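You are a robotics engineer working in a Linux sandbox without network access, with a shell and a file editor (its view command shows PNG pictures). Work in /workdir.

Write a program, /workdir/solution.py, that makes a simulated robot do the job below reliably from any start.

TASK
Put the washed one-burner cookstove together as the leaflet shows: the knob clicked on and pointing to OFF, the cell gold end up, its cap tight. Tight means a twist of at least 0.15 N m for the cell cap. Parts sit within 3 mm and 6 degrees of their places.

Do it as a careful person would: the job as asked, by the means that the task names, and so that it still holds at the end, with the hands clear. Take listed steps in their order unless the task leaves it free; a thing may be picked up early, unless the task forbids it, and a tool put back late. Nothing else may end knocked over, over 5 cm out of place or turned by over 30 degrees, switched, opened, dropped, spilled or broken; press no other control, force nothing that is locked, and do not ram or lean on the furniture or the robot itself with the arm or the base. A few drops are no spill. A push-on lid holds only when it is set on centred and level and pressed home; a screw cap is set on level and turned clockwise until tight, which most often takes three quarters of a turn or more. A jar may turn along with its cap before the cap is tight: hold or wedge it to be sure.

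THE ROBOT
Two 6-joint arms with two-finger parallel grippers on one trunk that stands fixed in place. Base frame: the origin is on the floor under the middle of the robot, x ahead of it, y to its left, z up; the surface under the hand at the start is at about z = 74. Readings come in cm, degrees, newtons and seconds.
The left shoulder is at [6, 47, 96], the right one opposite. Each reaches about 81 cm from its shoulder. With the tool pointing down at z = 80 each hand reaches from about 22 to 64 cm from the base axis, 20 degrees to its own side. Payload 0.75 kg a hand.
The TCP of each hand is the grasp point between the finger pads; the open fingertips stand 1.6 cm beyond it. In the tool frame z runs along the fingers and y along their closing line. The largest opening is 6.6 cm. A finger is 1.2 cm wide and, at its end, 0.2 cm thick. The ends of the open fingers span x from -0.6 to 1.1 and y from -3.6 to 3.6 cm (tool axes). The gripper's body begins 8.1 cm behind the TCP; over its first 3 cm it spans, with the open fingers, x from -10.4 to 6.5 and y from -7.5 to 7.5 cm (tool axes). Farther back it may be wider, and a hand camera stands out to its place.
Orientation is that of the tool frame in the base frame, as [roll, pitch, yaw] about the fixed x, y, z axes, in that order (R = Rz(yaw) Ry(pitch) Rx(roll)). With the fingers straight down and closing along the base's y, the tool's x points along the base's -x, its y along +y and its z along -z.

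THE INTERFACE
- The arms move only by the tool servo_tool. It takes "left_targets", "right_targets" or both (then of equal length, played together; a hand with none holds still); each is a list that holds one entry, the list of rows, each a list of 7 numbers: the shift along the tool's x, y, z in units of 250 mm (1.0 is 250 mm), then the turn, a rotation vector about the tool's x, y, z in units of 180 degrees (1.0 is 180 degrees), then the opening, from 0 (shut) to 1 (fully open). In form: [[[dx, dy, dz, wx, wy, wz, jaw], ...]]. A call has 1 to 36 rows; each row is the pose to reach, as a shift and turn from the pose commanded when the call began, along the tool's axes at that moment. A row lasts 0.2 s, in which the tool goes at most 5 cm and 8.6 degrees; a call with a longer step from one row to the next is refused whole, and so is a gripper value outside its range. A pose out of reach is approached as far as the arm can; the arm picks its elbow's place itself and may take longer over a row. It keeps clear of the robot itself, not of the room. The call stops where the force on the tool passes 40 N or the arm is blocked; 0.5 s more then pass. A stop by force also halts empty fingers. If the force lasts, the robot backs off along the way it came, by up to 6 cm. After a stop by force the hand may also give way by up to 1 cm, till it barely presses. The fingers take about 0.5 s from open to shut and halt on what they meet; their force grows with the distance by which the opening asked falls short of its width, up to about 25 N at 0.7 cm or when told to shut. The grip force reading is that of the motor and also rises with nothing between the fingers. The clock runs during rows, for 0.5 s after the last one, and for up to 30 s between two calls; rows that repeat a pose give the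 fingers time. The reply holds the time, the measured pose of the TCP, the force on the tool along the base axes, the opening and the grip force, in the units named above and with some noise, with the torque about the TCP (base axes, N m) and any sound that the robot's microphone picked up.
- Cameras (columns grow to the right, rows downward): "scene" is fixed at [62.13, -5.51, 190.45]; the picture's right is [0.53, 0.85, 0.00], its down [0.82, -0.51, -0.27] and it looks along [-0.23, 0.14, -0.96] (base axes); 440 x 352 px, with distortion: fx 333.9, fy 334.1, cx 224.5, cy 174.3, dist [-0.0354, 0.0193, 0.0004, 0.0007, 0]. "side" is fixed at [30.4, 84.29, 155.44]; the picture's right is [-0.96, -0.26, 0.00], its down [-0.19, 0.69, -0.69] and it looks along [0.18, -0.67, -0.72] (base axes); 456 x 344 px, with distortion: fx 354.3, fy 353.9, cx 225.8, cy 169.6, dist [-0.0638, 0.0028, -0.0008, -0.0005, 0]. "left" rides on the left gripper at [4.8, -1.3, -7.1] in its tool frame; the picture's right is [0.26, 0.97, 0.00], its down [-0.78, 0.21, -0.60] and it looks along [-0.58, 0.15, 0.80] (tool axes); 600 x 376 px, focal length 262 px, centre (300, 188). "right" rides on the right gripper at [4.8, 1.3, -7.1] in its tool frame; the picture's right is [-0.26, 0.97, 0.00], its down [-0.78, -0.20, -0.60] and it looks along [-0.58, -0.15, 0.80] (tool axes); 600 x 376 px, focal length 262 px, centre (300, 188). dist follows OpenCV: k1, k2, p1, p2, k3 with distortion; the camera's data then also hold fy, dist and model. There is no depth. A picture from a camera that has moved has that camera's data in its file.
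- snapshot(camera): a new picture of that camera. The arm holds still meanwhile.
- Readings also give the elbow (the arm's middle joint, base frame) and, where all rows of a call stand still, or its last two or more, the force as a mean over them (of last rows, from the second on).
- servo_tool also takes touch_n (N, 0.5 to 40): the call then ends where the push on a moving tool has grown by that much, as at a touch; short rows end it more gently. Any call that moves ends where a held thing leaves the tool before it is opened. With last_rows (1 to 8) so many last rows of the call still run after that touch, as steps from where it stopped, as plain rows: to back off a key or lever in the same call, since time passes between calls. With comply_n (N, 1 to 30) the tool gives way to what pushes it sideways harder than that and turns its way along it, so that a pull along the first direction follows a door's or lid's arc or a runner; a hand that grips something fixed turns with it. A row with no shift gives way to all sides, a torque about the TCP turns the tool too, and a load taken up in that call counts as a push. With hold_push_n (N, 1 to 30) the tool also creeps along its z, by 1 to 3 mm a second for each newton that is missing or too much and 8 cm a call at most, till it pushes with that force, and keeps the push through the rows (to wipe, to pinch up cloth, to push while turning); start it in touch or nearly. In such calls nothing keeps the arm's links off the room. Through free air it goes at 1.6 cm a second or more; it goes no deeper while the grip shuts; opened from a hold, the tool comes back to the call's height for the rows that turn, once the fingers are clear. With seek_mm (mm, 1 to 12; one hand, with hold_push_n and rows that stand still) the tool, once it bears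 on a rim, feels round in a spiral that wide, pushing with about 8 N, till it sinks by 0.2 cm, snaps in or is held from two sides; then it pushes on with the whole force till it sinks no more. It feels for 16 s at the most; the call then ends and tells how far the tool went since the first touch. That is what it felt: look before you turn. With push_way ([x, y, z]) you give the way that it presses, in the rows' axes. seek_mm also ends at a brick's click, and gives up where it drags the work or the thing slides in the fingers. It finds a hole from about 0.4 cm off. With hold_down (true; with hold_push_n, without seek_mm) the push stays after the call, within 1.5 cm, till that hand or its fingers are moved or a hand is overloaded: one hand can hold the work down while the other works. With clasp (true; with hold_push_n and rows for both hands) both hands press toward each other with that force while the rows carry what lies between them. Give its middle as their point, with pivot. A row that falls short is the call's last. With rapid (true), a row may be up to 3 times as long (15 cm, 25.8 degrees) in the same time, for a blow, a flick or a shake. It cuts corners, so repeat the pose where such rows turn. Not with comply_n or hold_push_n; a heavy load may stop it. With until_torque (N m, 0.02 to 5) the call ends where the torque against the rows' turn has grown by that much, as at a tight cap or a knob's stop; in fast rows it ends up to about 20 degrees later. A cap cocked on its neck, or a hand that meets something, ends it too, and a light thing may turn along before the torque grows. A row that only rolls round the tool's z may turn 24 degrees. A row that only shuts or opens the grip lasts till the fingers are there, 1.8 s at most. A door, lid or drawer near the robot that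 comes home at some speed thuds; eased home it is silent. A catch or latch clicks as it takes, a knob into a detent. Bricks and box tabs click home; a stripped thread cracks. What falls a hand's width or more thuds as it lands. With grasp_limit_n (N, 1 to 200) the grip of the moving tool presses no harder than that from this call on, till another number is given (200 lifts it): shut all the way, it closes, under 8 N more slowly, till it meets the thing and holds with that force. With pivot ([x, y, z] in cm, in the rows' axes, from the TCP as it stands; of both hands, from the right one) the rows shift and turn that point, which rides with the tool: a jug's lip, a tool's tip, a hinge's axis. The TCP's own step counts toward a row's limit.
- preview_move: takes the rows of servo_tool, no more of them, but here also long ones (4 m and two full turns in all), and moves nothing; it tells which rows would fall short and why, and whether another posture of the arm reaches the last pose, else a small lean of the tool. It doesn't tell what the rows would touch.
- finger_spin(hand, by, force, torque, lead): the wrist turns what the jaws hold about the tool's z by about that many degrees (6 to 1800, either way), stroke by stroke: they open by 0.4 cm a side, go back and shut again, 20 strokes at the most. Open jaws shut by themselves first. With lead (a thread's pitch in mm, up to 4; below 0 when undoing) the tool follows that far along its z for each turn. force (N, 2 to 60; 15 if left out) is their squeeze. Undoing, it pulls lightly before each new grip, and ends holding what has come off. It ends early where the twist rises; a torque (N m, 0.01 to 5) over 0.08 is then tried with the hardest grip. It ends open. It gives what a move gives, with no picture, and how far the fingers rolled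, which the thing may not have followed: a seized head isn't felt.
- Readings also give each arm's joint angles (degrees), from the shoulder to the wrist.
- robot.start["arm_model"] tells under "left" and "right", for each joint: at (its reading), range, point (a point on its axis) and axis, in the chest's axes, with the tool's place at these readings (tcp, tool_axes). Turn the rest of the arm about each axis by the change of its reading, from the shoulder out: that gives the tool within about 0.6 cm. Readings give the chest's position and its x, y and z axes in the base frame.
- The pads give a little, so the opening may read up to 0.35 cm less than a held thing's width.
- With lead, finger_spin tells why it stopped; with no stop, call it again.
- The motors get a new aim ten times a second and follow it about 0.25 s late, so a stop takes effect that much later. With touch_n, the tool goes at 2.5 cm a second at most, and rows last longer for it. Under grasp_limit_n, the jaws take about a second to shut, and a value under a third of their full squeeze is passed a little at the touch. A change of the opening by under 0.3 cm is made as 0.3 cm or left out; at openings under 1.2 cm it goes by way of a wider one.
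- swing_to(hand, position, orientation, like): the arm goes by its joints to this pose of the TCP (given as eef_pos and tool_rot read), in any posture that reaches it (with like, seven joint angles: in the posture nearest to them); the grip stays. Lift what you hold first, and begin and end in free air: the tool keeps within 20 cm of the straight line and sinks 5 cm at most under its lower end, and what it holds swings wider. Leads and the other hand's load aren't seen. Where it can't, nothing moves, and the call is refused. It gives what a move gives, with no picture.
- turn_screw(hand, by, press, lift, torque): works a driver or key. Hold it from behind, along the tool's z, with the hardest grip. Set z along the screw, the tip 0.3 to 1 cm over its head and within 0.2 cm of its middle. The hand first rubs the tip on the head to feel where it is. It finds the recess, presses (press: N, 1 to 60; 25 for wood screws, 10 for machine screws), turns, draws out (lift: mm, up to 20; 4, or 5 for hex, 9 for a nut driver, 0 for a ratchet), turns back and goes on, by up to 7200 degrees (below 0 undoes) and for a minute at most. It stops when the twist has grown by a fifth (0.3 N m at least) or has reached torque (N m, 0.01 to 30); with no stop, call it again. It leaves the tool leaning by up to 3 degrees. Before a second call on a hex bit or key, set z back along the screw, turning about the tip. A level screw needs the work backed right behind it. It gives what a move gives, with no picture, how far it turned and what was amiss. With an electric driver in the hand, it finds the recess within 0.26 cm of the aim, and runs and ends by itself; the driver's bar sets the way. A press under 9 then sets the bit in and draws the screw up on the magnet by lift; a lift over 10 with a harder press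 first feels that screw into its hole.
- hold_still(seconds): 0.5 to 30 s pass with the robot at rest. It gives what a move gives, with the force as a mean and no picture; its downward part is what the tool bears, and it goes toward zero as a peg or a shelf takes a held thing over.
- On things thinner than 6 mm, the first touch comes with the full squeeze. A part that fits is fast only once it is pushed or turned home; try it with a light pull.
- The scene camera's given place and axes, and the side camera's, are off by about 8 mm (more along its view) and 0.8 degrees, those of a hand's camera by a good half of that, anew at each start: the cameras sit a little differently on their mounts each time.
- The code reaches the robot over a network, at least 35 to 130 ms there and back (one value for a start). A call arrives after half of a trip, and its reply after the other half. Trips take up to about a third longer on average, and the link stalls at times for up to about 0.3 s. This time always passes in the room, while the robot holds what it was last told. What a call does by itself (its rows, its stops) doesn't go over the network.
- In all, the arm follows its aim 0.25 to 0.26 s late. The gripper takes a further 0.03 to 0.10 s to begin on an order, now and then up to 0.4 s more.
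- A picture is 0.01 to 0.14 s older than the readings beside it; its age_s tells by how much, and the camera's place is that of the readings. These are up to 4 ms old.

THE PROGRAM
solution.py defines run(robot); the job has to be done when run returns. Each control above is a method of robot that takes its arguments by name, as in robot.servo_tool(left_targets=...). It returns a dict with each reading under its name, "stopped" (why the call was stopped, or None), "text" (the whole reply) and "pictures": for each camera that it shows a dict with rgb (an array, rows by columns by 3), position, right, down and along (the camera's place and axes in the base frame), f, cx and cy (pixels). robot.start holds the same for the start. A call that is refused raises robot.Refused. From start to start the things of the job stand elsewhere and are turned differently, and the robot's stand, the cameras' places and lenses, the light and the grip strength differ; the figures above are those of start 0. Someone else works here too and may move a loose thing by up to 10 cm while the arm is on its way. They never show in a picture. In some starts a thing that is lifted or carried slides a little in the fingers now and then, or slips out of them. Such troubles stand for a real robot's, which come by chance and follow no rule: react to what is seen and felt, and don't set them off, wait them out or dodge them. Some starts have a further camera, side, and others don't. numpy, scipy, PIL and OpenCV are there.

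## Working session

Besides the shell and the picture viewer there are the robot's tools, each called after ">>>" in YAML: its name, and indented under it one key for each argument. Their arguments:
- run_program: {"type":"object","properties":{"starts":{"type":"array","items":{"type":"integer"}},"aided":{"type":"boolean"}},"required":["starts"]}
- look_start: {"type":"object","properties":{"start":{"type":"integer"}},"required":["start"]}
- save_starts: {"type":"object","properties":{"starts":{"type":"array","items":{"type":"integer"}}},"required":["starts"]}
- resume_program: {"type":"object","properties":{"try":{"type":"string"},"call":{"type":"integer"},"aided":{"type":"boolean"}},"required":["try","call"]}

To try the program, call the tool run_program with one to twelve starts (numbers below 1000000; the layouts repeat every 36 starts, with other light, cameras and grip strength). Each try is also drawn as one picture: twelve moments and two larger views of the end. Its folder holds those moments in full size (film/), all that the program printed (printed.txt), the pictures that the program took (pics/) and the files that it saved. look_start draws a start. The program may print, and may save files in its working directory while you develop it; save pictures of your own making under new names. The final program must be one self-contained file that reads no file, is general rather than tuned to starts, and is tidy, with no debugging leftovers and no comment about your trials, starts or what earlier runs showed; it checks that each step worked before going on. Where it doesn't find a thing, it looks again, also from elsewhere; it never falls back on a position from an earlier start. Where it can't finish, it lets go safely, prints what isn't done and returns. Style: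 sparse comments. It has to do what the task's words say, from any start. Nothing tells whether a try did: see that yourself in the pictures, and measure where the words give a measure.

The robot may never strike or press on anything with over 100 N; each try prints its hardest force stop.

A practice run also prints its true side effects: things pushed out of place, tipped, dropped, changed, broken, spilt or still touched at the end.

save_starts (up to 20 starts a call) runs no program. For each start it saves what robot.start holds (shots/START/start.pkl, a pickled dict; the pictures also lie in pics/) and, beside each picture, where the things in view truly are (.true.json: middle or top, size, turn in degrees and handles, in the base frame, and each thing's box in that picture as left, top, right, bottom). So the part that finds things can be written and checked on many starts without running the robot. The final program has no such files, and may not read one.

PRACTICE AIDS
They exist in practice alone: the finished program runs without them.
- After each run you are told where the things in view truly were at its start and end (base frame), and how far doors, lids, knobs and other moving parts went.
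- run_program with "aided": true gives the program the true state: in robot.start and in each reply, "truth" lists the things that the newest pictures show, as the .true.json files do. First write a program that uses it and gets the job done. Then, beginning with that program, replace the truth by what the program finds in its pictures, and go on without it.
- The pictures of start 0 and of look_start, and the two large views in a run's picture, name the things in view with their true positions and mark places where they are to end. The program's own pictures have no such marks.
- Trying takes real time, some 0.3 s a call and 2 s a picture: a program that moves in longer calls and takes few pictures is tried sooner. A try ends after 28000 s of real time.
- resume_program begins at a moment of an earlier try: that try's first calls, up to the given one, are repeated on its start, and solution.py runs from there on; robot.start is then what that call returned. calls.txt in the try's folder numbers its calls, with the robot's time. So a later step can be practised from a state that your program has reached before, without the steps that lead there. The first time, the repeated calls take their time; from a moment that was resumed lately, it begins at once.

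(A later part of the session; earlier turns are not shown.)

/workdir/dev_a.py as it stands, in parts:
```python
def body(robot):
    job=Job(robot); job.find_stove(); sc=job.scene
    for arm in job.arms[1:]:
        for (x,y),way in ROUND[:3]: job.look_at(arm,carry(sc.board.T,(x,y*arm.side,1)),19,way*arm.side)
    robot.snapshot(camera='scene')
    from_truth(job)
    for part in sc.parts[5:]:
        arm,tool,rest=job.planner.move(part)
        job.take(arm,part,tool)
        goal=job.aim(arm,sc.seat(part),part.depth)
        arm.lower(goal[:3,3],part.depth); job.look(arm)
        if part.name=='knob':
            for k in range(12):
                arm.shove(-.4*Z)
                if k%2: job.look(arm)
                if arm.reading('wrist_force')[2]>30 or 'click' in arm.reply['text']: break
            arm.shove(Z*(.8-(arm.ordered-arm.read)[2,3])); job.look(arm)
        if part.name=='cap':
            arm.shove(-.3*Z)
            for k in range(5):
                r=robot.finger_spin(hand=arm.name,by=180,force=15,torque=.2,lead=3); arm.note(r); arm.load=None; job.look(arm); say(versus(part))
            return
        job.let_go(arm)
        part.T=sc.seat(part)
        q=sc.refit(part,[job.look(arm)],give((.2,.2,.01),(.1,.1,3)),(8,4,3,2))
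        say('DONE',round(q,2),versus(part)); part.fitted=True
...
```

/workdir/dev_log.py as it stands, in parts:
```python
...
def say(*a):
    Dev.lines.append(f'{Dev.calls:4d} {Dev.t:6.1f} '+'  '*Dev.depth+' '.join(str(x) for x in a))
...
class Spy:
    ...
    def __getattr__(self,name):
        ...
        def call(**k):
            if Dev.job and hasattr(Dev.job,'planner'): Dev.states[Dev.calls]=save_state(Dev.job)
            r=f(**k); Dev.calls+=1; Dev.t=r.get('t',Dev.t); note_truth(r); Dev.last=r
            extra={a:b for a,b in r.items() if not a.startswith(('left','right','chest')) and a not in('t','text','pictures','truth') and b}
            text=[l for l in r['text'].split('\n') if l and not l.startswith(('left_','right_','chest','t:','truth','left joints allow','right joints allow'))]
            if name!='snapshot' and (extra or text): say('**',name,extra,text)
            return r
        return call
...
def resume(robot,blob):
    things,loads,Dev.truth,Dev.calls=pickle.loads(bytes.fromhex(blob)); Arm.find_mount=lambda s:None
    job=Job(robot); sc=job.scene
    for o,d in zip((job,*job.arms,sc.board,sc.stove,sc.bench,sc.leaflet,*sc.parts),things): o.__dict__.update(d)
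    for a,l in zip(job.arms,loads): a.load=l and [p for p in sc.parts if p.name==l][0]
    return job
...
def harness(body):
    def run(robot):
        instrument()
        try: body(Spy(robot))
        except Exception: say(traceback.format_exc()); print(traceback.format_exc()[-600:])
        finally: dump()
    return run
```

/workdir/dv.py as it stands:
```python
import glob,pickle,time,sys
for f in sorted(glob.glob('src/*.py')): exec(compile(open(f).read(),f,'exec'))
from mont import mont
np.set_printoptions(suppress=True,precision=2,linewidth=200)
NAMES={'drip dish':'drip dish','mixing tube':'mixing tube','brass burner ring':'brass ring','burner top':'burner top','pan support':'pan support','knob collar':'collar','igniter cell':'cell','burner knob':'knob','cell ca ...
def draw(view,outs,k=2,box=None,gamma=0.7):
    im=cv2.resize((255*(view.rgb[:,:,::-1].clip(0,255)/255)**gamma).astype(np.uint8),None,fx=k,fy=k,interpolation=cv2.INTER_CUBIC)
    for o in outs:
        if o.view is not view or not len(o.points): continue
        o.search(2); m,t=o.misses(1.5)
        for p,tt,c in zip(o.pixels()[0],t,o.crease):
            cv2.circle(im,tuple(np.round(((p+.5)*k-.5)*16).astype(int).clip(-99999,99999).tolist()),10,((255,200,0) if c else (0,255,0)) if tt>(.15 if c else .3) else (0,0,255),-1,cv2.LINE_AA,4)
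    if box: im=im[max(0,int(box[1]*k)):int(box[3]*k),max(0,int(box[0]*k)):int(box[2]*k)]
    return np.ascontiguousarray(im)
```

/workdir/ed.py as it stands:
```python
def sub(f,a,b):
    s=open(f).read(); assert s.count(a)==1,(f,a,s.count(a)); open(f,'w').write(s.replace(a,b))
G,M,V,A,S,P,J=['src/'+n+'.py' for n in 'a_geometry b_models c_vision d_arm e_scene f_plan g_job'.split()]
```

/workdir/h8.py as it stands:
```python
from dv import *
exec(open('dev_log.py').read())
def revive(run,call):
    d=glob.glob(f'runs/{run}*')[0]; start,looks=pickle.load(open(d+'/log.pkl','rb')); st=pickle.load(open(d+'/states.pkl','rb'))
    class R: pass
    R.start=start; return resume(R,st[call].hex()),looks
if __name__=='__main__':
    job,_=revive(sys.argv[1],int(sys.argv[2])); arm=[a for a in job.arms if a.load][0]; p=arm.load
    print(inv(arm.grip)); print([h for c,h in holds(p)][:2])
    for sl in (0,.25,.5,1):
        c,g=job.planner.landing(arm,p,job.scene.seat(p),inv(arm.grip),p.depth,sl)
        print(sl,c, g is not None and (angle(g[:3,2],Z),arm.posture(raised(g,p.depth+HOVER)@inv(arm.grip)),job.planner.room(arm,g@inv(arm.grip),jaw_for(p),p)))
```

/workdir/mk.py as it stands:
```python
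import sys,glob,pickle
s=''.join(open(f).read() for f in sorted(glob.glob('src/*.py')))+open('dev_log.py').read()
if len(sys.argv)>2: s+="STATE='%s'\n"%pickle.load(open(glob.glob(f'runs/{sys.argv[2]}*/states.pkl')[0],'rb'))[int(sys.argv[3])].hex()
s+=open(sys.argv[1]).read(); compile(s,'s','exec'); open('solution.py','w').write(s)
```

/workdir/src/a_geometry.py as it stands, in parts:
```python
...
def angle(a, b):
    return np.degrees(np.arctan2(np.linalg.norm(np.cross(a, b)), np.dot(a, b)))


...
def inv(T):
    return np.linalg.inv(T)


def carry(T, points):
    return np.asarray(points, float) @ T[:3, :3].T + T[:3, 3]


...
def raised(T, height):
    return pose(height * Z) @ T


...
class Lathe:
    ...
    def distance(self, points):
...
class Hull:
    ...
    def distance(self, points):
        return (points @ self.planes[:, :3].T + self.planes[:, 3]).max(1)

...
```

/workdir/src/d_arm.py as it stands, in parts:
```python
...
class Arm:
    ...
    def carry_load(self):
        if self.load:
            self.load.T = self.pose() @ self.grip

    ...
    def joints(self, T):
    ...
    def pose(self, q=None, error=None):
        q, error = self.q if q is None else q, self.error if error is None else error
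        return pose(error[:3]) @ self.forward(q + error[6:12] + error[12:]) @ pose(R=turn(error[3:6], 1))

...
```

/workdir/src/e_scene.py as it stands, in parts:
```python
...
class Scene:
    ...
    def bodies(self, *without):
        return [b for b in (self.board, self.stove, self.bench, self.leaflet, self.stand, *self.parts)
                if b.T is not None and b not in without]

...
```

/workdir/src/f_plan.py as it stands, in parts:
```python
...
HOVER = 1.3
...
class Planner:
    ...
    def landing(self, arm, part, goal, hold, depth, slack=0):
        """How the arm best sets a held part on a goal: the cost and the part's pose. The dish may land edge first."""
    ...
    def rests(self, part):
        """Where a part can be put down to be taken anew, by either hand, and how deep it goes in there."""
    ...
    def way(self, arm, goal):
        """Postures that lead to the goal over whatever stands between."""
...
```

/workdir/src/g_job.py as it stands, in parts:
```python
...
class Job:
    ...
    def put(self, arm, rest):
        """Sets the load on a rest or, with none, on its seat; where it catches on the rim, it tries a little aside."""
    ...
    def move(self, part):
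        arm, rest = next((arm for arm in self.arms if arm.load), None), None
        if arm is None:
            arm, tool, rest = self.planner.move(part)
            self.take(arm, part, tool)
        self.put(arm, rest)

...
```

>>> run_program:
  starts: [6,14,20,9,13,21]
  aided: true

```text
start 6: the program ran to its end; ended at 1545 s after 555 calls; force stops 2, the hardest at 40 N; side effects: none; picture: runs/025_start6/film.png
truly, at the start (base frame, cm): drip dish middle [65.0, -36.9, 76.0], turned 94.0 degrees; mixing tube middle [39.0, 10.8, 78.1], turned -153.0 degrees; brass burner ring middle [39.7, 22.9, 76.2], turned -7.0 degrees; burner top middle [45.3, 35.2, 75.1], turned -167.0 degrees; pan support middle [59.4, 23.4, 78.7], turned -4.0 degrees; knob collar middle [48.5, -27.0, 76.3], turned -90.0 degrees; igniter cell middle [58.3, -47.9, 77.7], turned -13.0 degrees; burner knob middle [37.2, -16.2, 76.1], turned -93.0 degrees; cell cap middle [52.4, -35.3, 76.4], turned 128.0 degrees; one-burner stove body middle [56.2, -8.2, 79.9], turned -90.0 degrees; burner parts board middle [55.0, -7.0, 75.7], turned -90.0 degrees
truly, at the end (base frame, cm): drip dish middle [60.1, -7.0, 83.0], turned 144.0 degrees; mixing tube middle [60.2, -7.0, 82.9], turned -163.0 degrees; brass burner ring middle [60.3, -7.1, 86.1], turned -98.0 degrees; burner top middle [60.3, -7.1, 87.2], turned 69.0 degrees; pan support middle [60.0, 26.1, 78.7], turned -53.0 degrees; knob collar middle [48.5, -27.0, 76.3], turned -90.0 degrees; igniter cell middle [58.3, -47.9, 77.7], turned -13.0 degrees; burner knob middle [37.2, -16.2, 76.1], turned -93.0 degrees; cell cap middle [52.4, -35.3, 76.4], turned 128.0 degrees
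pan support: stopped in row 26 (left hand): the force on the tool passed its limit at 40 N (the readings are from after the stop); the commanded pose is now the measured one
pan support: stopped in row 5 (left hand): the force on the tool passed its limit at 40 N (the readings are from after the stop); the commanded pose is now the measured one
pan support: no grip in reach takes it to its seat
pan support: it is nowhere to be seen
pan support: it is nowhere to be seen
pan support: it is nowhere to be seen
pan support: it is nowhere to be seen
pan support: it is nowhere to be seen
Not done: pan support, collar, knob, cell, cap

start 14: the program ran to its end; ended at 673 s after 407 calls; force stops 0; side effects: none; picture: runs/025_start14/film.png
truly, at the start (base frame, cm): drip dish middle [56.7, -25.0, 76.0], turned 113.0 degrees; mixing tube middle [31.8, 47.3, 76.9], turned 166.0 degrees; brass burner ring middle [31.8, 30.4, 76.2], turned -57.0 degrees; burner top middle [45.0, 45.2, 75.1], turned -106.0 degrees; pan support middle [48.1, 28.4, 78.7], turned 167.0 degrees; knob collar middle [38.5, -17.0, 76.3], turned -90.0 degrees; igniter cell middle [37.1, -40.8, 75.3], turned -177.0 degrees; burner knob middle [48.4, -39.5, 76.1], turned -94.0 degrees; cell cap middle [28.8, -36.1, 76.4], turned -91.0 degrees; one-burner stove body middle [46.2, 1.8, 79.9], turned -90.0 degrees; burner parts board middle [45.0, 3.0, 75.7], turned -90.0 degrees
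truly, at the end (base frame, cm): drip dish middle [50.3, 3.1, 83.0], turned 97.0 degrees; mixing tube middle [50.3, 3.0, 82.9], turned 66.0 degrees; brass burner ring middle [50.4, 3.0, 86.1], turned -1.0 degrees; burner top middle [50.4, 3.0, 87.2], turned 168.0 degrees; pan support middle [50.2, 3.1, 85.7], turned 90.0 degrees; knob collar middle [36.3, 9.6, 82.6], turned -105.0 degrees; igniter cell middle [36.2, -4.5, 81.9], turned -18.0 degrees; burner knob middle [36.2, 9.5, 84.5], turned -90.0 degrees; cell cap middle [36.2, -4.5, 83.6], turned -113.0 degrees
drip dish: it is not where it was seen
cell: stopped in row 7 (right hand): the held thing left the tool; the commanded pose is now the measured one
The stove is put together.

start 20: the program ran to its end; ended at 730 s after 459 calls; force stops 0; side effects: none; picture: runs/025_start20/film.png
truly, at the start (base frame, cm): drip dish middle [68.0, -20.0, 76.0], turned 44.0 degrees; mixing tube middle [44.0, 32.5, 78.1], turned -90.0 degrees; brass burner ring middle [40.8, 42.1, 76.2], turned 47.0 degrees; burner top middle [51.0, 56.5, 74.9], turned 106.0 degrees; pan support middle [60.5, 39.0, 78.7], turned -90.0 degrees; knob collar middle [48.5, -7.0, 76.3], turned -90.0 degrees; igniter cell middle [51.3, -22.4, 77.7], turned -42.0 degrees; burner knob middle [41.4, -8.5, 76.6], turned -81.0 degrees; cell cap middle [37.1, -23.4, 75.9], turned 75.0 degrees; one-burner stove body middle [56.2, 11.8, 79.9], turned -90.0 degrees; burner parts board middle [55.0, 13.0, 75.7], turned -90.0 degrees
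truly, at the end (base frame, cm): drip dish middle [60.3, 13.0, 83.0], turned 104.0 degrees; mixing tube middle [60.2, 12.9, 82.9], turned -76.0 degrees; brass burner ring middle [60.3, 12.8, 86.1], turned 77.0 degrees; burner top middle [60.4, 12.8, 87.2], turned 128.0 degrees; pan support middle [60.2, 12.8, 85.7], turned -90.0 degrees; knob collar middle [46.2, 19.3, 82.6], turned -39.0 degrees; igniter cell middle [46.3, 5.4, 81.9], turned 5.0 degrees; burner knob middle [46.2, 19.4, 84.5], turned -89.0 degrees; cell cap middle [46.2, 5.4, 83.6], turned -88.0 degrees; roti box handle middle [52.5, -69.5, 76.1], turned -90.0 degrees; one-burner stove body middle [56.2, 11.7, 79.9], turned -90.0 degrees
The stove is put together.

start 9: the program ran to its end; ended at 761 s after 461 calls; force stops 0; side effects: none; picture: runs/025_start9/film.png
truly, at the start (base frame, cm): drip dish middle [62.8, -19.3, 76.0], turned -135.0 degrees; mixing tube middle [44.5, 51.7, 76.9], turned 81.0 degrees; brass burner ring middle [32.4, 33.1, 75.8], turned 100.0 degrees; burner top middle [36.9, 47.2, 76.1], turned 14.0 degrees; pan support middle [52.7, 33.7, 78.7], turned -113.0 degrees; knob collar middle [43.5, -12.0, 76.3], turned -90.0 degrees; igniter cell middle [37.3, -31.5, 77.7], turned -4.0 degrees; burner knob middle [31.9, -8.5, 76.0], turned 151.0 degrees; cell cap middle [49.2, -34.5, 75.8], turned 18.0 degrees; one-burner stove body middle [51.2, 6.8, 79.9], turned -90.0 degrees; burner parts board middle [50.0, 8.0, 75.7], turned -90.0 degrees
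truly, at the end (base frame, cm): drip dish middle [55.3, 8.1, 83.0], turned -138.0 degrees; mixing tube middle [55.3, 8.0, 82.9], turned 63.0 degrees; brass burner ring middle [55.2, 8.0, 86.1], turned -103.0 degrees; burner top middle [55.2, 7.9, 87.2], turned 32.0 degrees; pan support middle [55.3, 7.9, 85.7], turned -90.0 degrees; knob collar middle [41.3, 14.5, 82.6], turned -165.0 degrees; igniter cell middle [41.2, 0.5, 81.9], turned 29.0 degrees; burner knob middle [41.2, 14.5, 84.5], turned -91.0 degrees; cell cap middle [41.2, 0.5, 83.6], turned 91.0 degrees; roti box handle middle [47.5, -74.5, 76.1], turned -90.0 degrees
pan support: stopped in row 8 (left hand): the held thing left the tool; the commanded pose is now the measured one
pan support: stopped in row 5 (left hand): the held thing left the tool; the commanded pose is now the measured one
cap: it is not where it was seen
The stove is put together.

start 13: the program ran to its end; ended at 728 s after 452 calls; force stops 0; side effects: none; picture: runs/025_start13/film.png
truly, at the start (base frame, cm): drip dish middle [64.0, -33.9, 76.0], turned -88.0 degrees; mixing tube middle [51.3, 33.6, 78.1], turned 16.0 degrees; brass burner ring middle [39.0, 21.5, 76.2], turned -90.0 degrees; burner top middle [36.8, 31.6, 76.1], turned 6.0 degrees; pan support middle [55.5, 19.0, 78.7], turned -90.0 degrees; knob collar middle [43.5, -27.0, 76.3], turned -90.0 degrees; igniter cell middle [43.1, -43.1, 77.7], turned -176.0 degrees; burner knob middle [32.1, -23.4, 76.0], turned -110.0 degrees; cell cap middle [44.4, -49.3, 75.9], turned -23.0 degrees; one-burner stove body middle [51.2, -8.3, 79.9], turned -90.0 degrees; burner parts board middle [50.0, -7.0, 75.7], turned -90.0 degrees
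truly, at the end (base frame, cm): drip dish middle [55.4, -7.0, 83.0], turned -60.0 degrees; mixing tube middle [55.3, -6.9, 82.9], turned 102.0 degrees; brass burner ring middle [55.3, -7.0, 86.1], turned 149.0 degrees; burner top middle [55.4, -6.9, 87.2], turned -125.0 degrees; pan support middle [55.3, -6.9, 85.7], turned -180.0 degrees; knob collar middle [41.3, -0.6, 82.6], turned -77.0 degrees; igniter cell middle [41.3, -14.5, 81.9], turned -140.0 degrees; burner knob middle [41.3, -0.5, 84.5], turned -90.0 degrees; cell cap middle [41.3, -14.5, 83.6], turned 27.0 degrees
The stove is put together.

start 21: the program ran to its end; ended at 664 s after 394 calls; force stops 0; side effects: none; picture: runs/025_start21/film.png
truly, at the start (base frame, cm): drip dish middle [53.4, -25.8, 76.0], turned -89.0 degrees; mixing tube middle [29.0, 15.0, 78.1], turned 82.0 degrees; brass burner ring middle [28.9, 24.5, 76.2], turned 132.0 degrees; burner top middle [35.9, 42.3, 74.9], turned -49.0 degrees; pan support middle [50.5, 24.0, 78.7], turned -90.0 degrees; knob collar middle [38.5, -22.0, 76.3], turned -90.0 degrees; igniter cell middle [48.3, -47.5, 75.3], turned 0.0 degrees; burner knob middle [27.1, -13.9, 76.1], turned -128.0 degrees; cell cap middle [37.3, -39.9, 76.4], turned 72.0 degrees; one-burner stove body middle [46.2, -3.2, 79.9], turned -90.0 degrees; burner parts board middle [45.0, -2.0, 75.7], turned -90.0 degrees
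truly, at the end (base frame, cm): drip dish middle [50.2, -1.9, 83.0], turned -133.0 degrees; mixing tube middle [50.3, -2.0, 82.9], turned 50.0 degrees; brass burner ring middle [50.2, -2.1, 86.1], turned 45.0 degrees; burner top middle [50.2, -2.0, 87.2], turned 25.0 degrees; pan support middle [50.3, -1.8, 85.7], turned 180.0 degrees; knob collar middle [36.2, 4.6, 82.6], turned -68.0 degrees; igniter cell middle [36.2, -9.4, 81.9], turned 119.0 degrees; burner knob middle [36.2, 4.5, 84.5], turned -90.0 degrees; cell cap middle [36.2, -9.5, 83.6], turned 84.0 degrees
brass ring: it is not where it was seen
cell: it is not where it was seen
The stove is put together.
```

```bash
cd /workdir && n=$(grep -n "move pan support" runs/025_start6/log.txt | head -1 | cut -d: -f1); sed -n "$n,+75p" runs/025_start6/log.txt | cut -c1-230 | grep -v "> trim"
```

```text
 187  302.6 move pan support left tilt 40 cost 15.5 rest True
 187  302.6 > grasp pan support
 190  312.6   set_jaw 2.6 lag [ 0.52 -0.03  0.72] F [-13.   1.   2.] w 2.65
 190  312.6   travel left to [58.66 31.21 84.84] tilt 40 miss [-0.07  0.1   0.11  0.43 -0.06 -0.06] lag [ 0.52 -0.03  0.72] F [-13.   1.   2.] w 2.65
 191  312.6   look #44 left q [ -3.  50.  61. -43.  74. 102.] cam 0.72 [ 0.06  0.1   0.19 -0.22 -0.34 -0.06]
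 191  312.6   settle 0.81 pan support seat [-0.79 30.46 -6.92] tilt [ 0.  -0.1] yaw -3.9 | true [59.4, 23.4, 78.7] T0 y-4.0 err [-0.04 -0.01  0.06]
 192  315.0   glide miss [-0.02  0.15  0.06  0.43 -0.27 -0.19] lag [ 0.07 -0.31  0.35] F [ 2. -0.  4.] w 2.03
 194  317.4     glide miss [ 0.14  0.1   0.02  0.23 -0.14  0.25] lag [ 0.23 -0.26  0.64] F [-13.   0.   2.] w 2.03
 195  318.6   trim miss [ 0.11  0.   -0.  ] lag [ 0.15 -0.27  0.74] F [-1.  0.  2.] w 2.03
 196  320.4   glide miss [-0.04  0.05  0.07  0.27  0.08  0.04] lag [ 0.1  -0.27  0.33] F [2. 1. 3.] w 2.03
 196  320.4   trim miss [-0.04  0.06  0.06] lag [ 0.1  -0.27  0.33] F [2. 1. 3.] w 2.03
 197  321.8   set_jaw 0.0 lag [ 0.1  -0.27  0.34] F [1. 1. 4.] w 0.57
 198  323.5 glide miss [-0.19  0.16 -1.02  0.84  0.69 -0.04] lag [ 0.97 -0.37  4.34] F [  1.  -1. -10.] w 0.57 load [-1.13 30.72 -6.11]
 199  323.5 place_load 0.74 grip moved [ 0.03 -0.02  0.04  0.32  0.05  0.02]
 199  323.5 look #45 left q [ -6.  51.  62. -43.  71. 100.] cam 0.86 [ 0.09  0.12  0.1   0.04 -0.03  0.19] pan support seat [-1.04 30.85 -6.06] tilt [1.  0.8] yaw -4.0 | true [59.2, 23.6, 79.5] T1 y-4.0 err [-0.03  0.13  0.11]
 200  330.7 ** servo_tool {'stopped': 'stopped in row 26 (left hand): the force on the tool passed its limit at 40 N (the readings are from after the stop); the commanded pose is now the measured one', 'stops so far': '1, the hard
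 200  330.7 !! Setback travel stopped in row 26 (left hand): the force on the tool passed its limit at 40 N (the readings are from after the stop); the commanded pose is now the measured one
 200  330.7 > recover pan support False
 201  331.5   ** swing_to {'stops so far': '1, the hardest at 40 N'} ['stops so far: 1, the hardest at 40 N']
 202  332.3   ** swing_to {'stops so far': '1, the hardest at 40 N'} ['stops so far: 1, the hardest at 40 N']
 202  332.3 > search pan support
 203  333.8   ** servo_tool {'stopped': 'stopped in row 5 (left hand): the force on the tool passed its limit at 40 N (the readings are from after the stop); the commanded pose is now the measured one', 'stops so far': '2, the har
 203  333.8   !! Setback travel stopped in row 5 (left hand): the force on the tool passed its limit at 40 N (the readings are from after the stop); the commanded pose is now the measured one
 203  333.8 > recover pan support False
 204  335.2   ** servo_tool {'stops so far': '2, the hardest at 40 N'} ['stops so far: 2, the hardest at 40 N']
 204  335.2   set_jaw 1.5 lag [-0.16  0.33 -0.72] F [-9.  7. -2.] w 1.51
 205  337.4   ** servo_tool {'stops so far': '2, the hardest at 40 N'} ['stops so far: 2, the hardest at 40 N']
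 205  337.4   glide miss [ 0.03 -0.46  2.66 -2.17 -2.39  0.03] lag [-0.25  0.31  1.16] F [ 16. -12.   2.] w 1.51
 206  338.2   ** swing_to {'stops so far': '2, the hardest at 40 N'} ['stops so far: 2, the hardest at 40 N']
 207  339.0   ** swing_to {'stops so far': '2, the hardest at 40 N'} ['stops so far: 2, the hardest at 40 N']
 207  339.0 > search pan support
 208  342.9   ** servo_tool {'stops so far': '2, the hardest at 40 N'} ['stops so far: 2, the hardest at 40 N']
 209  346.3   ** servo_tool {'stops so far': '2, the hardest at 40 N'} ['stops so far: 2, the hardest at 40 N']
 210  347.5   ** servo_tool {'stops so far': '2, the hardest at 40 N'} ['stops so far: 2, the hardest at 40 N']
 210  347.5   set_jaw 6.6 lag [0.16 0.31 0.91] F [-10.  -9.  -0.] w 6.55
 210  347.5   travel right to [49.21 -7.63 94.69] tilt 20 miss [-0.02  0.03  0.09  0.19  0.29  0.24] lag [0.16 0.31 0.91] F [-10.  -9.  -0.] w 6.55
 211  347.5   look #46 right q [43. 38. 56. -7. 68. 24.] cam 0.84 [-0.04  0.08  0.02 -0.09 -0.01  0.16]
 212  350.4   ** servo_tool {'stops so far': '2, the hardest at 40 N'} ['stops so far: 2, the hardest at 40 N']
 213  351.6   ** servo_tool {'stops so far': '2, the hardest at 40 N'} ['stops so far: 2, the hardest at 40 N']
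 213  351.6   set_jaw 6.6 lag [ 0.28 -0.08  0.89] F [-10.  -5.  -2.] w 6.55
 213  351.6   travel right to [ 55.08 -15.39  94.69] tilt 20 miss [ 0.08 -0.01  0.1  -0.21 -0.47 -0.28] lag [ 0.28 -0.08  0.89] F [-10.  -5.  -2.] w 6.55
 214  351.6   look #47 right q [ 27.  44.  46.  14.  77. -45.] cam 0.69 [-0.05  0.11  0.1  -0.18 -0.31  0.06]
 214  351.6   > find_parts ['pan support']
 214  351.6   find_parts 
pan support seat [-12.15  36.21   1.55] tilt [164.9  -5.2] yaw 37.9 | true [60.0, 26.1, 78.7] T180 y-53.0 err [-12.05   2.27   1.69]
 214  351.6 !! Setback move no grip in reach takes it to its seat
 214  351.6 > recover pan support True
 215  382.9   ** servo_tool {'stops so far': '2, the hardest at 40 N'} ['stops so far: 2, the hardest at 40 N']
 215  382.9   set_jaw 6.6 lag [ 0.28 -0.07  0.89] F [-9. -4. -1.] w 6.55
 216  385.0   ** servo_tool {'stops so far': '2, the hardest at 40 N'} ['stops so far: 2, the hardest at 40 N']
 216  385.0   glide miss [ 0.02  0.15  0.3   0.36 -0.5   0.27] lag [ 0.02 -0.16  3.23] F [-2.  0. -5.] w 6.55
 216  385.0 > search pan support
 217  388.4   ** servo_tool {'stops so far': '2, the hardest at 40 N'} ['stops so far: 2, the hardest at 40 N']
 218  391.2   ** servo_tool {'stops so far': '2, the hardest at 40 N'} ['stops so far: 2, the hardest at 40 N']
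 219  392.4   ** servo_tool {'stops so far': '2, the hardest at 40 N'} ['stops so far: 2, the hardest at 40 N']
 219  392.4   set_jaw 6.6 lag [ 0.29 -0.29  0.39] F [-8.  4. -2.] w 6.60
 219  392.4   travel left to [42.91 30.73 91.99] tilt 10 miss [-0.1   0.09 -0.07 -0.22  0.45  0.43] lag [ 0.29 -0.29  0.39] F [-8.  4. -2.] w 6.60
 220  392.4   look #48 left q [-26.  21.  89.   4.  78.  28.] cam 0.71 [-0.01 -0.04  0.02 -0.02 -0.05  0.02]
 221  395.8   ** servo_tool {'stops so far': '2, the hardest at 40 N'} ['stops so far: 2, the hardest at 40 N']
 222  396.9   ** servo_tool {'stops so far': '2, the hardest at 40 N'} ['stops so far: 2, the hardest at 40 N']
 222  396.9   set_jaw 6.6 lag [ 0.27 -0.09  0.53] F [-8.  4. -1.] w 6.60
 222  396.9   travel left to [43.71 26.12 91.99] tilt 10 miss [-0.01 -0.04 -0.15 -0.17  0.28 -0.22] lag [ 0.27 -0.09  0.53] F [-8.  4. -1.] w 6.60
 223  396.9   look #49 left q [-26.  26.  81.  -8.  81. -38.] cam 0.67 [-0.02 -0.    0.04 -0.07  0.04 -0.11]
 223  396.9   > find_parts ['pan support']
 223  396.9   find_parts 
pan support unknown
 224  429.4   ** servo_tool {'stops so far': '2, the hardest at 40 N'} ['stops so far: 2, the hardest at 40 N']
 226  431.5   ** servo_tool {'stops so far': '2, the hardest at 40 N'} ['stops so far: 2, the hardest at 40 N']
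 227  432.7   ** servo_tool {'stops so far': '2, the hardest at 40 N'} ['stops so far: 2, the hardest at 40 N']
 227  432.7   set_jaw 6.6 lag [-0.04  0.09 -0.16] F [ 0. -0.  5.] w 6.60
 227  432.7   travel left to [28.5  52.18 90.79] tilt 10 miss [-0.12 -0.13  0.   -0.46  0.33  0.3 ] lag [-0.04  0.09 -0.16] F [ 0. -0.  5.] w 6.60
 228  432.7   look #50 left q [  7.  -8. 131.   4.  66.  24.] cam 0.76 [-0.    0.01 -0.    0.03  0.01 -0.  ]
 229  436.2   ** servo_tool {'stops so far': '2, the hardest at 40 N'} ['stops so far: 2, the hardest at 40 N']
 230  437.4   ** servo_tool {'stops so far': '2, the hardest at 40 N'} ['stops so far: 2, the hardest at 40 N']
```

View /workdir/runs/025_start6/film.png

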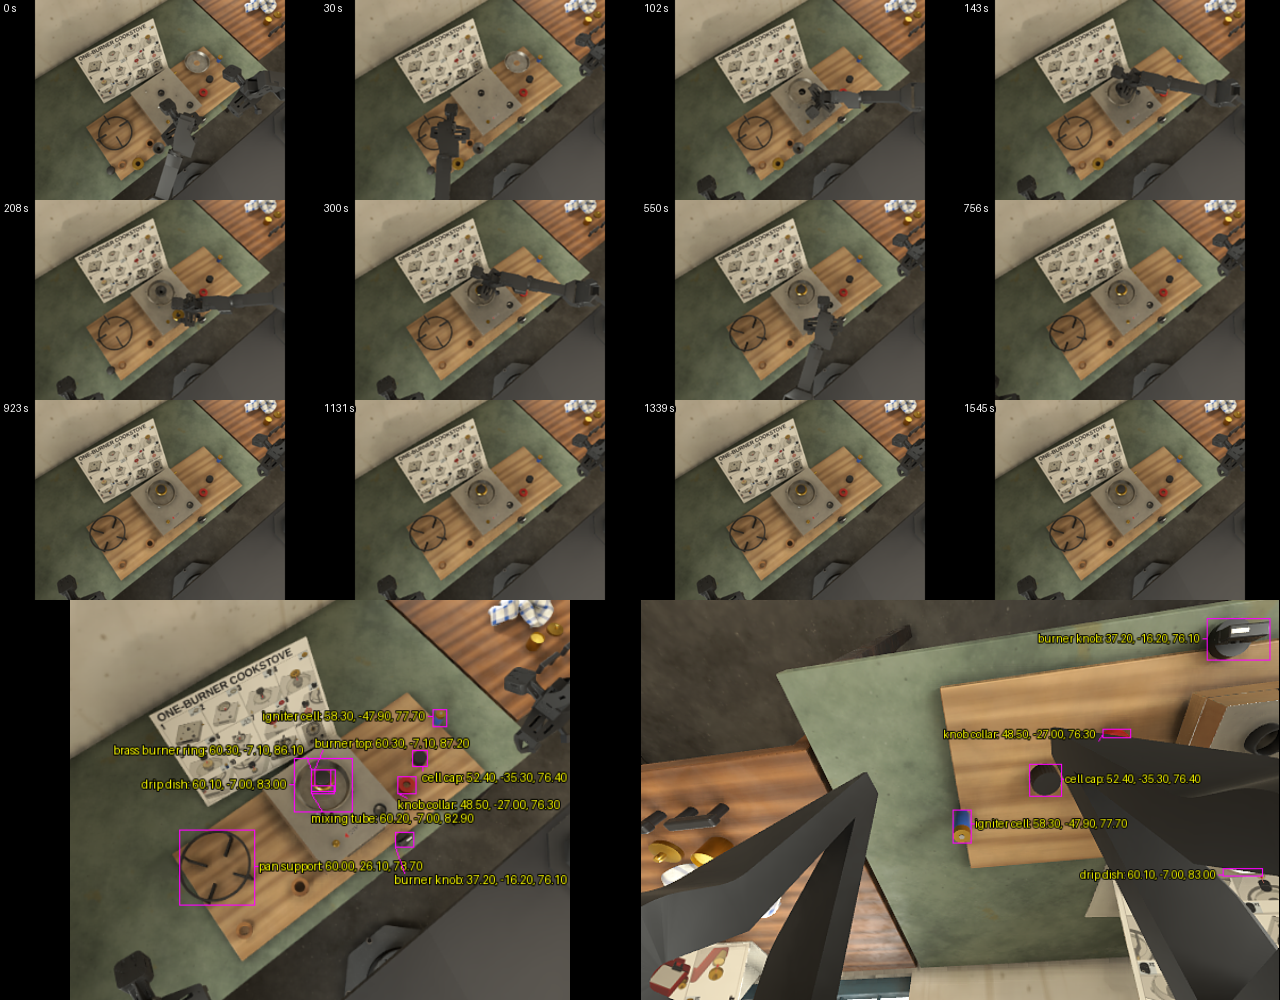

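```bash
cd /workdir && ls runs/025_start6 runs/025_start6/film | head -40; grep -E "^ *(199|200|201|203)\b" runs/025_start6/calls.txt | cut -c1-300; grep -E "^ (200|203) .*\*\*" runs/025_start6/log.txt | cut -c200-700; cat > h10.py <<'EOF'
from h8 import *
job,looks=revive('025_start6',199); sc=job.scene; pl=job.planner; arm=job.arms[0]; p=arm.load
L=looks[45]; arm.q=L['q']; arm.width=L['width']
print(arm.q)
for rest,d in pl.rests(p):
    c,g=pl.landing(arm,p,rest,inv(arm.grip),d)
    if g is None: print('none'); continue
    goal=raised(g,d+HOVER)@inv(arm.grip); kn=pl.way(arm,goal); print(c,np.array(kn))
    for a,b in zip([arm.q]+kn,kn):
        for q in np.linspace(a,b,7):
            T=arm.pose(q); pts=carry(T@arm.grip,p.corners)
            print(q.round(),T[:3,3],(T@arm.grip)[:3,3],round(angle((T@arm.grip)[:3,2],Z)),min((b.distance(pts).min().round(1),b.name) for b in sc.bodies(p)))
    break
j2,_=revive('025_start6',200); print(j2.arms[0].ordered, j2.arms[0].joints(j2.arms[0].ordered))
EOF
python3 h10.py
```

```text
runs/025_start6:
calls.txt
film
film.png
log.pkl
log.txt
pics
printed.txt
sends.pkl
solution.py
states.pkl

runs/025_start6/film:
00_0s.png
01_30s.png
02_102s.png
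03_143s.png
04_208s.png
05_300s.png
06_550s.png
07_756s.png
08_923s.png
09_1131s.png
10_1339s.png
11_1545s.png
199 323.6 s snapshot
200 330.7 s servo_tool
201 331.5 s swing_to
203 333.8 s servo_tool
', 'stops so far': '1, the hardest at 40 N', 'stopped in row 26 (left hand)': 'the force on the tool passed its limit at 40 N (the readings are from after the stop); the commanded pose is now the measured one'} ['stops so far: 1, the hardest at 40 N', 'stopped in row 26 (left hand): the force on the tool passed its limit at 40 N (the readings are from after the stop); the commanded pose is now the measured one']
e', 'stops so far': '2, the hardest at 40 N', 'stopped in row 5 (left hand)': 'the force on the tool passed its limit at 40 N (the readings are from after the stop); the commanded pose is now the measured one'} ['stops so far: 2, the hardest at 40 N', 'stopped in row 5 (left hand): the force on the tool passed its limit at 40 N (the readings are from after the stop); the commanded pose is now the measured one']
[ -5.7   51.03  61.68 -42.75  71.38 100.23]
4.217998927997258 [[ -5.7   42.92  43.76 -40.25  91.41  83.33]
 [-40.39  47.76  35.16 -15.25  59.26  19.76]
 [-40.38  61.9   24.74 -15.82  55.66  20.84]]
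[ -6.  51.  62. -43.  71. 100.] [58.22 29.3  83.25] [57.74 24.33 76.14] 1 (np.float64(0.7), 'board')
[ -6.  50.  59. -42.  75.  97.] [58.66 29.13 86.11] [58.18 24.11 79.03] 1 (np.float64(3.0), 'bench')
[ -6.  48.  56. -42.  78.  95.] [58.93 29.03 88.97] [58.44 23.98 81.92] 1 (np.float64(3.0), 'bench')
[ -6.  47.  53. -42.  81.  92.] [59.01 29.   91.83] [58.52 23.94 84.78] 1 (np.float64(3.0), 'bench')
[ -6.  46.  50. -41.  85.  89.] [58.92 29.04 94.67] [58.42 23.99 87.62] 1 (np.float64(3.0), 'bench')
[ -6.  44.  47. -41.  88.  86.] [58.65 29.14 97.48] [58.16 24.12 90.4 ] 1 (np.float64(3.0), 'bench')
[ -6.  43.  44. -40.  91.  83.] [ 58.22  29.3  100.25] [57.74 24.33 93.14] 1 (np.float64(3.0), 'bench')
[ -6.  43.  44. -40.  91.  83.] [ 58.22  29.3  100.25] [57.74 24.33 93.14] 1 (np.float64(3.0), 'bench')
[-11.  44.  42. -36.  86.  73.] [58.59 24.69 99.52] [58.51 20.12 92.12] 5 (np.float64(3.0), 'bench')
[-17.  45.  41. -32.  81.  62.] [58.58 19.95 99.06] [58.97 15.68 91.5 ] 7 (np.float64(3.0), 'bench')
[-23.  45.  39. -28.  75.  52.] [58.12 15.09 98.9 ] [59.05 11.   91.29] 7 (np.float64(3.0), 'bench')
[-29.  46.  38. -24.  70.  41.] [57.18 10.12 99.05] [58.65  6.07 91.5 ] 6 (np.float64(3.0), 'bench')
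[-35.  47.  37. -19.  65.  30.] [55.67  5.08 99.5 ] [57.69  0.91 92.15] 4 (np.float64(3.0), 'bench')
[-40.  48.  35. -15.  59.  20.] [ 53.53   0.02 100.25] [56.06 -4.41 93.22] 0 (np.float64(3.0), 'bench')
[-40.  48.  35. -15.  59.  20.] [ 53.53   0.02 100.25] [56.06 -4.41 93.22] 0 (np.float64(3.0), 'bench')
[-40.  50.  33. -15.  59.  20.] [54.03 -0.42 98.84] [56.56 -4.85 91.8 ] 0 (np.float64(3.0), 'bench')
[-40.  52.  32. -15.  58.  20.] [54.5  -0.82 97.4 ] [57.02 -5.25 90.37] 0 (np.float64(3.0), 'bench')
[-40.  55.  30. -16.  57.  20.] [54.92 -1.19 95.94] [57.44 -5.62 88.91] 0 (np.float64(3.0), 'bench')
[-40.  57.  28. -16.  57.  20.] [55.31 -1.53 94.46] [57.83 -5.96 87.42] 0 (np.float64(3.0), 'bench')
[-40.  60.  26. -16.  56.  21.] [55.66 -1.83 92.96] [58.18 -6.26 85.92] 0 (np.float64(2.1), 'drip dish')
[-40.  62.  25. -16.  56.  21.] [55.97 -2.1  91.44] [58.49 -6.53 84.4 ] 0 (np.float64(1.0), 'drip dish')
[[-0.54  0.66  0.52 58.14]
 [ 0.46  0.75 -0.48 -1.94]
 [-0.71 -0.02 -0.7  97.88]
 [ 0.    0.    0.    1.  ]] [-43.28  52.4   33.14   0.46  49.14  -2.33]
```

```bash
cd /workdir && python3 - <<'EOF'
from ed import *
sub('dev_log.py',"""            if name!='snapshot' and (extra or text): say('**',name,extra,text)
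""","""            text=[l for l in text if not l.startswith('stops so far')]
            if name!='snapshot' and text: say('**',name,[t[:90] for t in text],[(r[h+'_eef_pos'],r[h+'_wrist_force'],r[h+'_gripper_width'],r[h+'_gripper_force']) for h in ('left','right') if h+'_targets' in k])
""")
open('dev_a.py','w').write('''
def body(robot):
    job=resume(robot,STATE); arm=job.arms[0]; p=arm.load
    p.T=job.origin; _,_,rest=job.planner.move(p); arm.carry_load()
    try: job.put(arm,rest)
    except Setback as e:
        for c in ('left','scene'): robot.snapshot(camera=c)
        print(robot.hold_still(seconds=1)['text'])
run=harness(body)
''')
EOF
python3 mk.py dev_a.py 025_start6 199
```

```text
(no output)
```

>>> resume_program:
  try: "025_start6"
  call: 199
  aided: true

```text
start 6: the program ran to its end; ended at 332 s after 4 calls; force stops 1, the hardest at 40 N; side effects: gs stand is still touched; picture: runs/026_start6/film.png
truly, at the start (base frame, cm): drip dish middle [65.0, -36.9, 76.0], turned 94.0 degrees; mixing tube middle [39.0, 10.8, 78.1], turned -153.0 degrees; brass burner ring middle [39.7, 22.9, 76.2], turned -7.0 degrees; burner top middle [45.3, 35.2, 75.1], turned -167.0 degrees; pan support middle [59.4, 23.4, 78.7], turned -4.0 degrees; knob collar middle [48.5, -27.0, 76.3], turned -90.0 degrees; igniter cell middle [58.3, -47.9, 77.7], turned -13.0 degrees; burner knob middle [37.2, -16.2, 76.1], turned -93.0 degrees; cell cap middle [52.4, -35.3, 76.4], turned 128.0 degrees; one-burner stove body middle [56.2, -8.2, 79.9], turned -90.0 degrees; burner parts board middle [55.0, -7.0, 75.7], turned -90.0 degrees
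truly, at the end (base frame, cm): drip dish middle [60.3, -6.9, 83.0], turned 156.0 degrees; mixing tube middle [60.3, -7.0, 82.9], turned -164.0 degrees; brass burner ring middle [60.3, -7.1, 86.1], turned -98.0 degrees; burner top middle [60.3, -7.2, 87.3], turned 66.0 degrees; pan support middle [59.4, -0.8, 95.5], turned 36.0 degrees; knob collar middle [48.5, -27.0, 76.3], turned -90.0 degrees; igniter cell middle [58.3, -47.9, 77.7], turned -13.0 degrees; burner knob middle [37.2, -16.2, 76.1], turned -93.0 degrees; cell cap middle [52.4, -35.3, 76.4], turned 128.0 degrees; one-burner stove body middle [56.2, -8.2, 79.9], turned -90.0 degrees; burner parts board middle [55.0, -7.0, 75.7], turned -90.0 degrees; burner leaflet middle [84.9, -2.3, 87.3], turned -95.0 degrees
t: 331.9
left_eef_pos: [58.1, -1.75, 97.79]
left_tool_rot: [-178.1, 44.5, 139.8]
left_wrist_force: [4.6, -3.3, 3.1]
left_mean force: [4.47, -2.81, 3.52]
left_moment: [-0.02, 0.07, -0.04]
left_gripper_width: 0.0
left_gripper_force: 23.1
left_joint angles: [43.1, 52.6, 0.0, 32.6, -0.2, 50.3, 2.1]
left_elbow: [26.0, 28.2, 109.49]
right_eef_pos: [35.22, -44.87, 102.85]
right_tool_rot: [-179.1, -0.7, -175.8]
right_wrist_force: [-1.0, -0.1, -0.8]
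right_mean force: [-2.13, -0.05, -1.18]
right_moment: [-0.02, -0.05, -0.01]
right_gripper_width: 5.36
right_gripper_force: 0.0
right_joint angles: [4.8, -11.6, 0.0, 108.8, -0.9, 83.5, 0.6]
right_elbow: [5.8, -47.01, 126.62]
chest position: [-0.04, -0.01, 96.02]
chest axes: [[1.0, 0.0, 0.0001], [0.0, 1.0, -0.0001], [-0.0001, 0.0001, 1.0]]
stops so far: 1, the hardest at 40 N
```

```bash
cd /workdir && cat runs/026_start6/log.txt | cut -c1-300; ls runs/026_start6/pics runs/026_start6/film
```

```text
 199    0.0 move pan support left tilt 40 cost 15.6 rest True
 200  330.1 ** servo_tool ['stopped in row 26 (left hand): the force on the tool passed its limit at 40 N (the reading'] [([58.08, -1.77, 97.79], [0.8, 1.3, 3.3], 0.0, 23.1)]
 200  330.1 !! Setback travel stopped in row 26 (left hand): the force on the tool passed its limit at 40 N (the readings are from after the stop); the commanded pose is now the measured one
runs/026_start6/film:
00_0s.png
01_19s.png
02_37s.png
03_54s.png
04_95s.png
05_114s.png
06_143s.png
07_173s.png
08_208s.png
09_252s.png
10_300s.png
11_332s.png

runs/026_start6/pics:
232_left.json
232_left.png
234_left.json
234_left.png
235_scene.json
235_scene.png
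```

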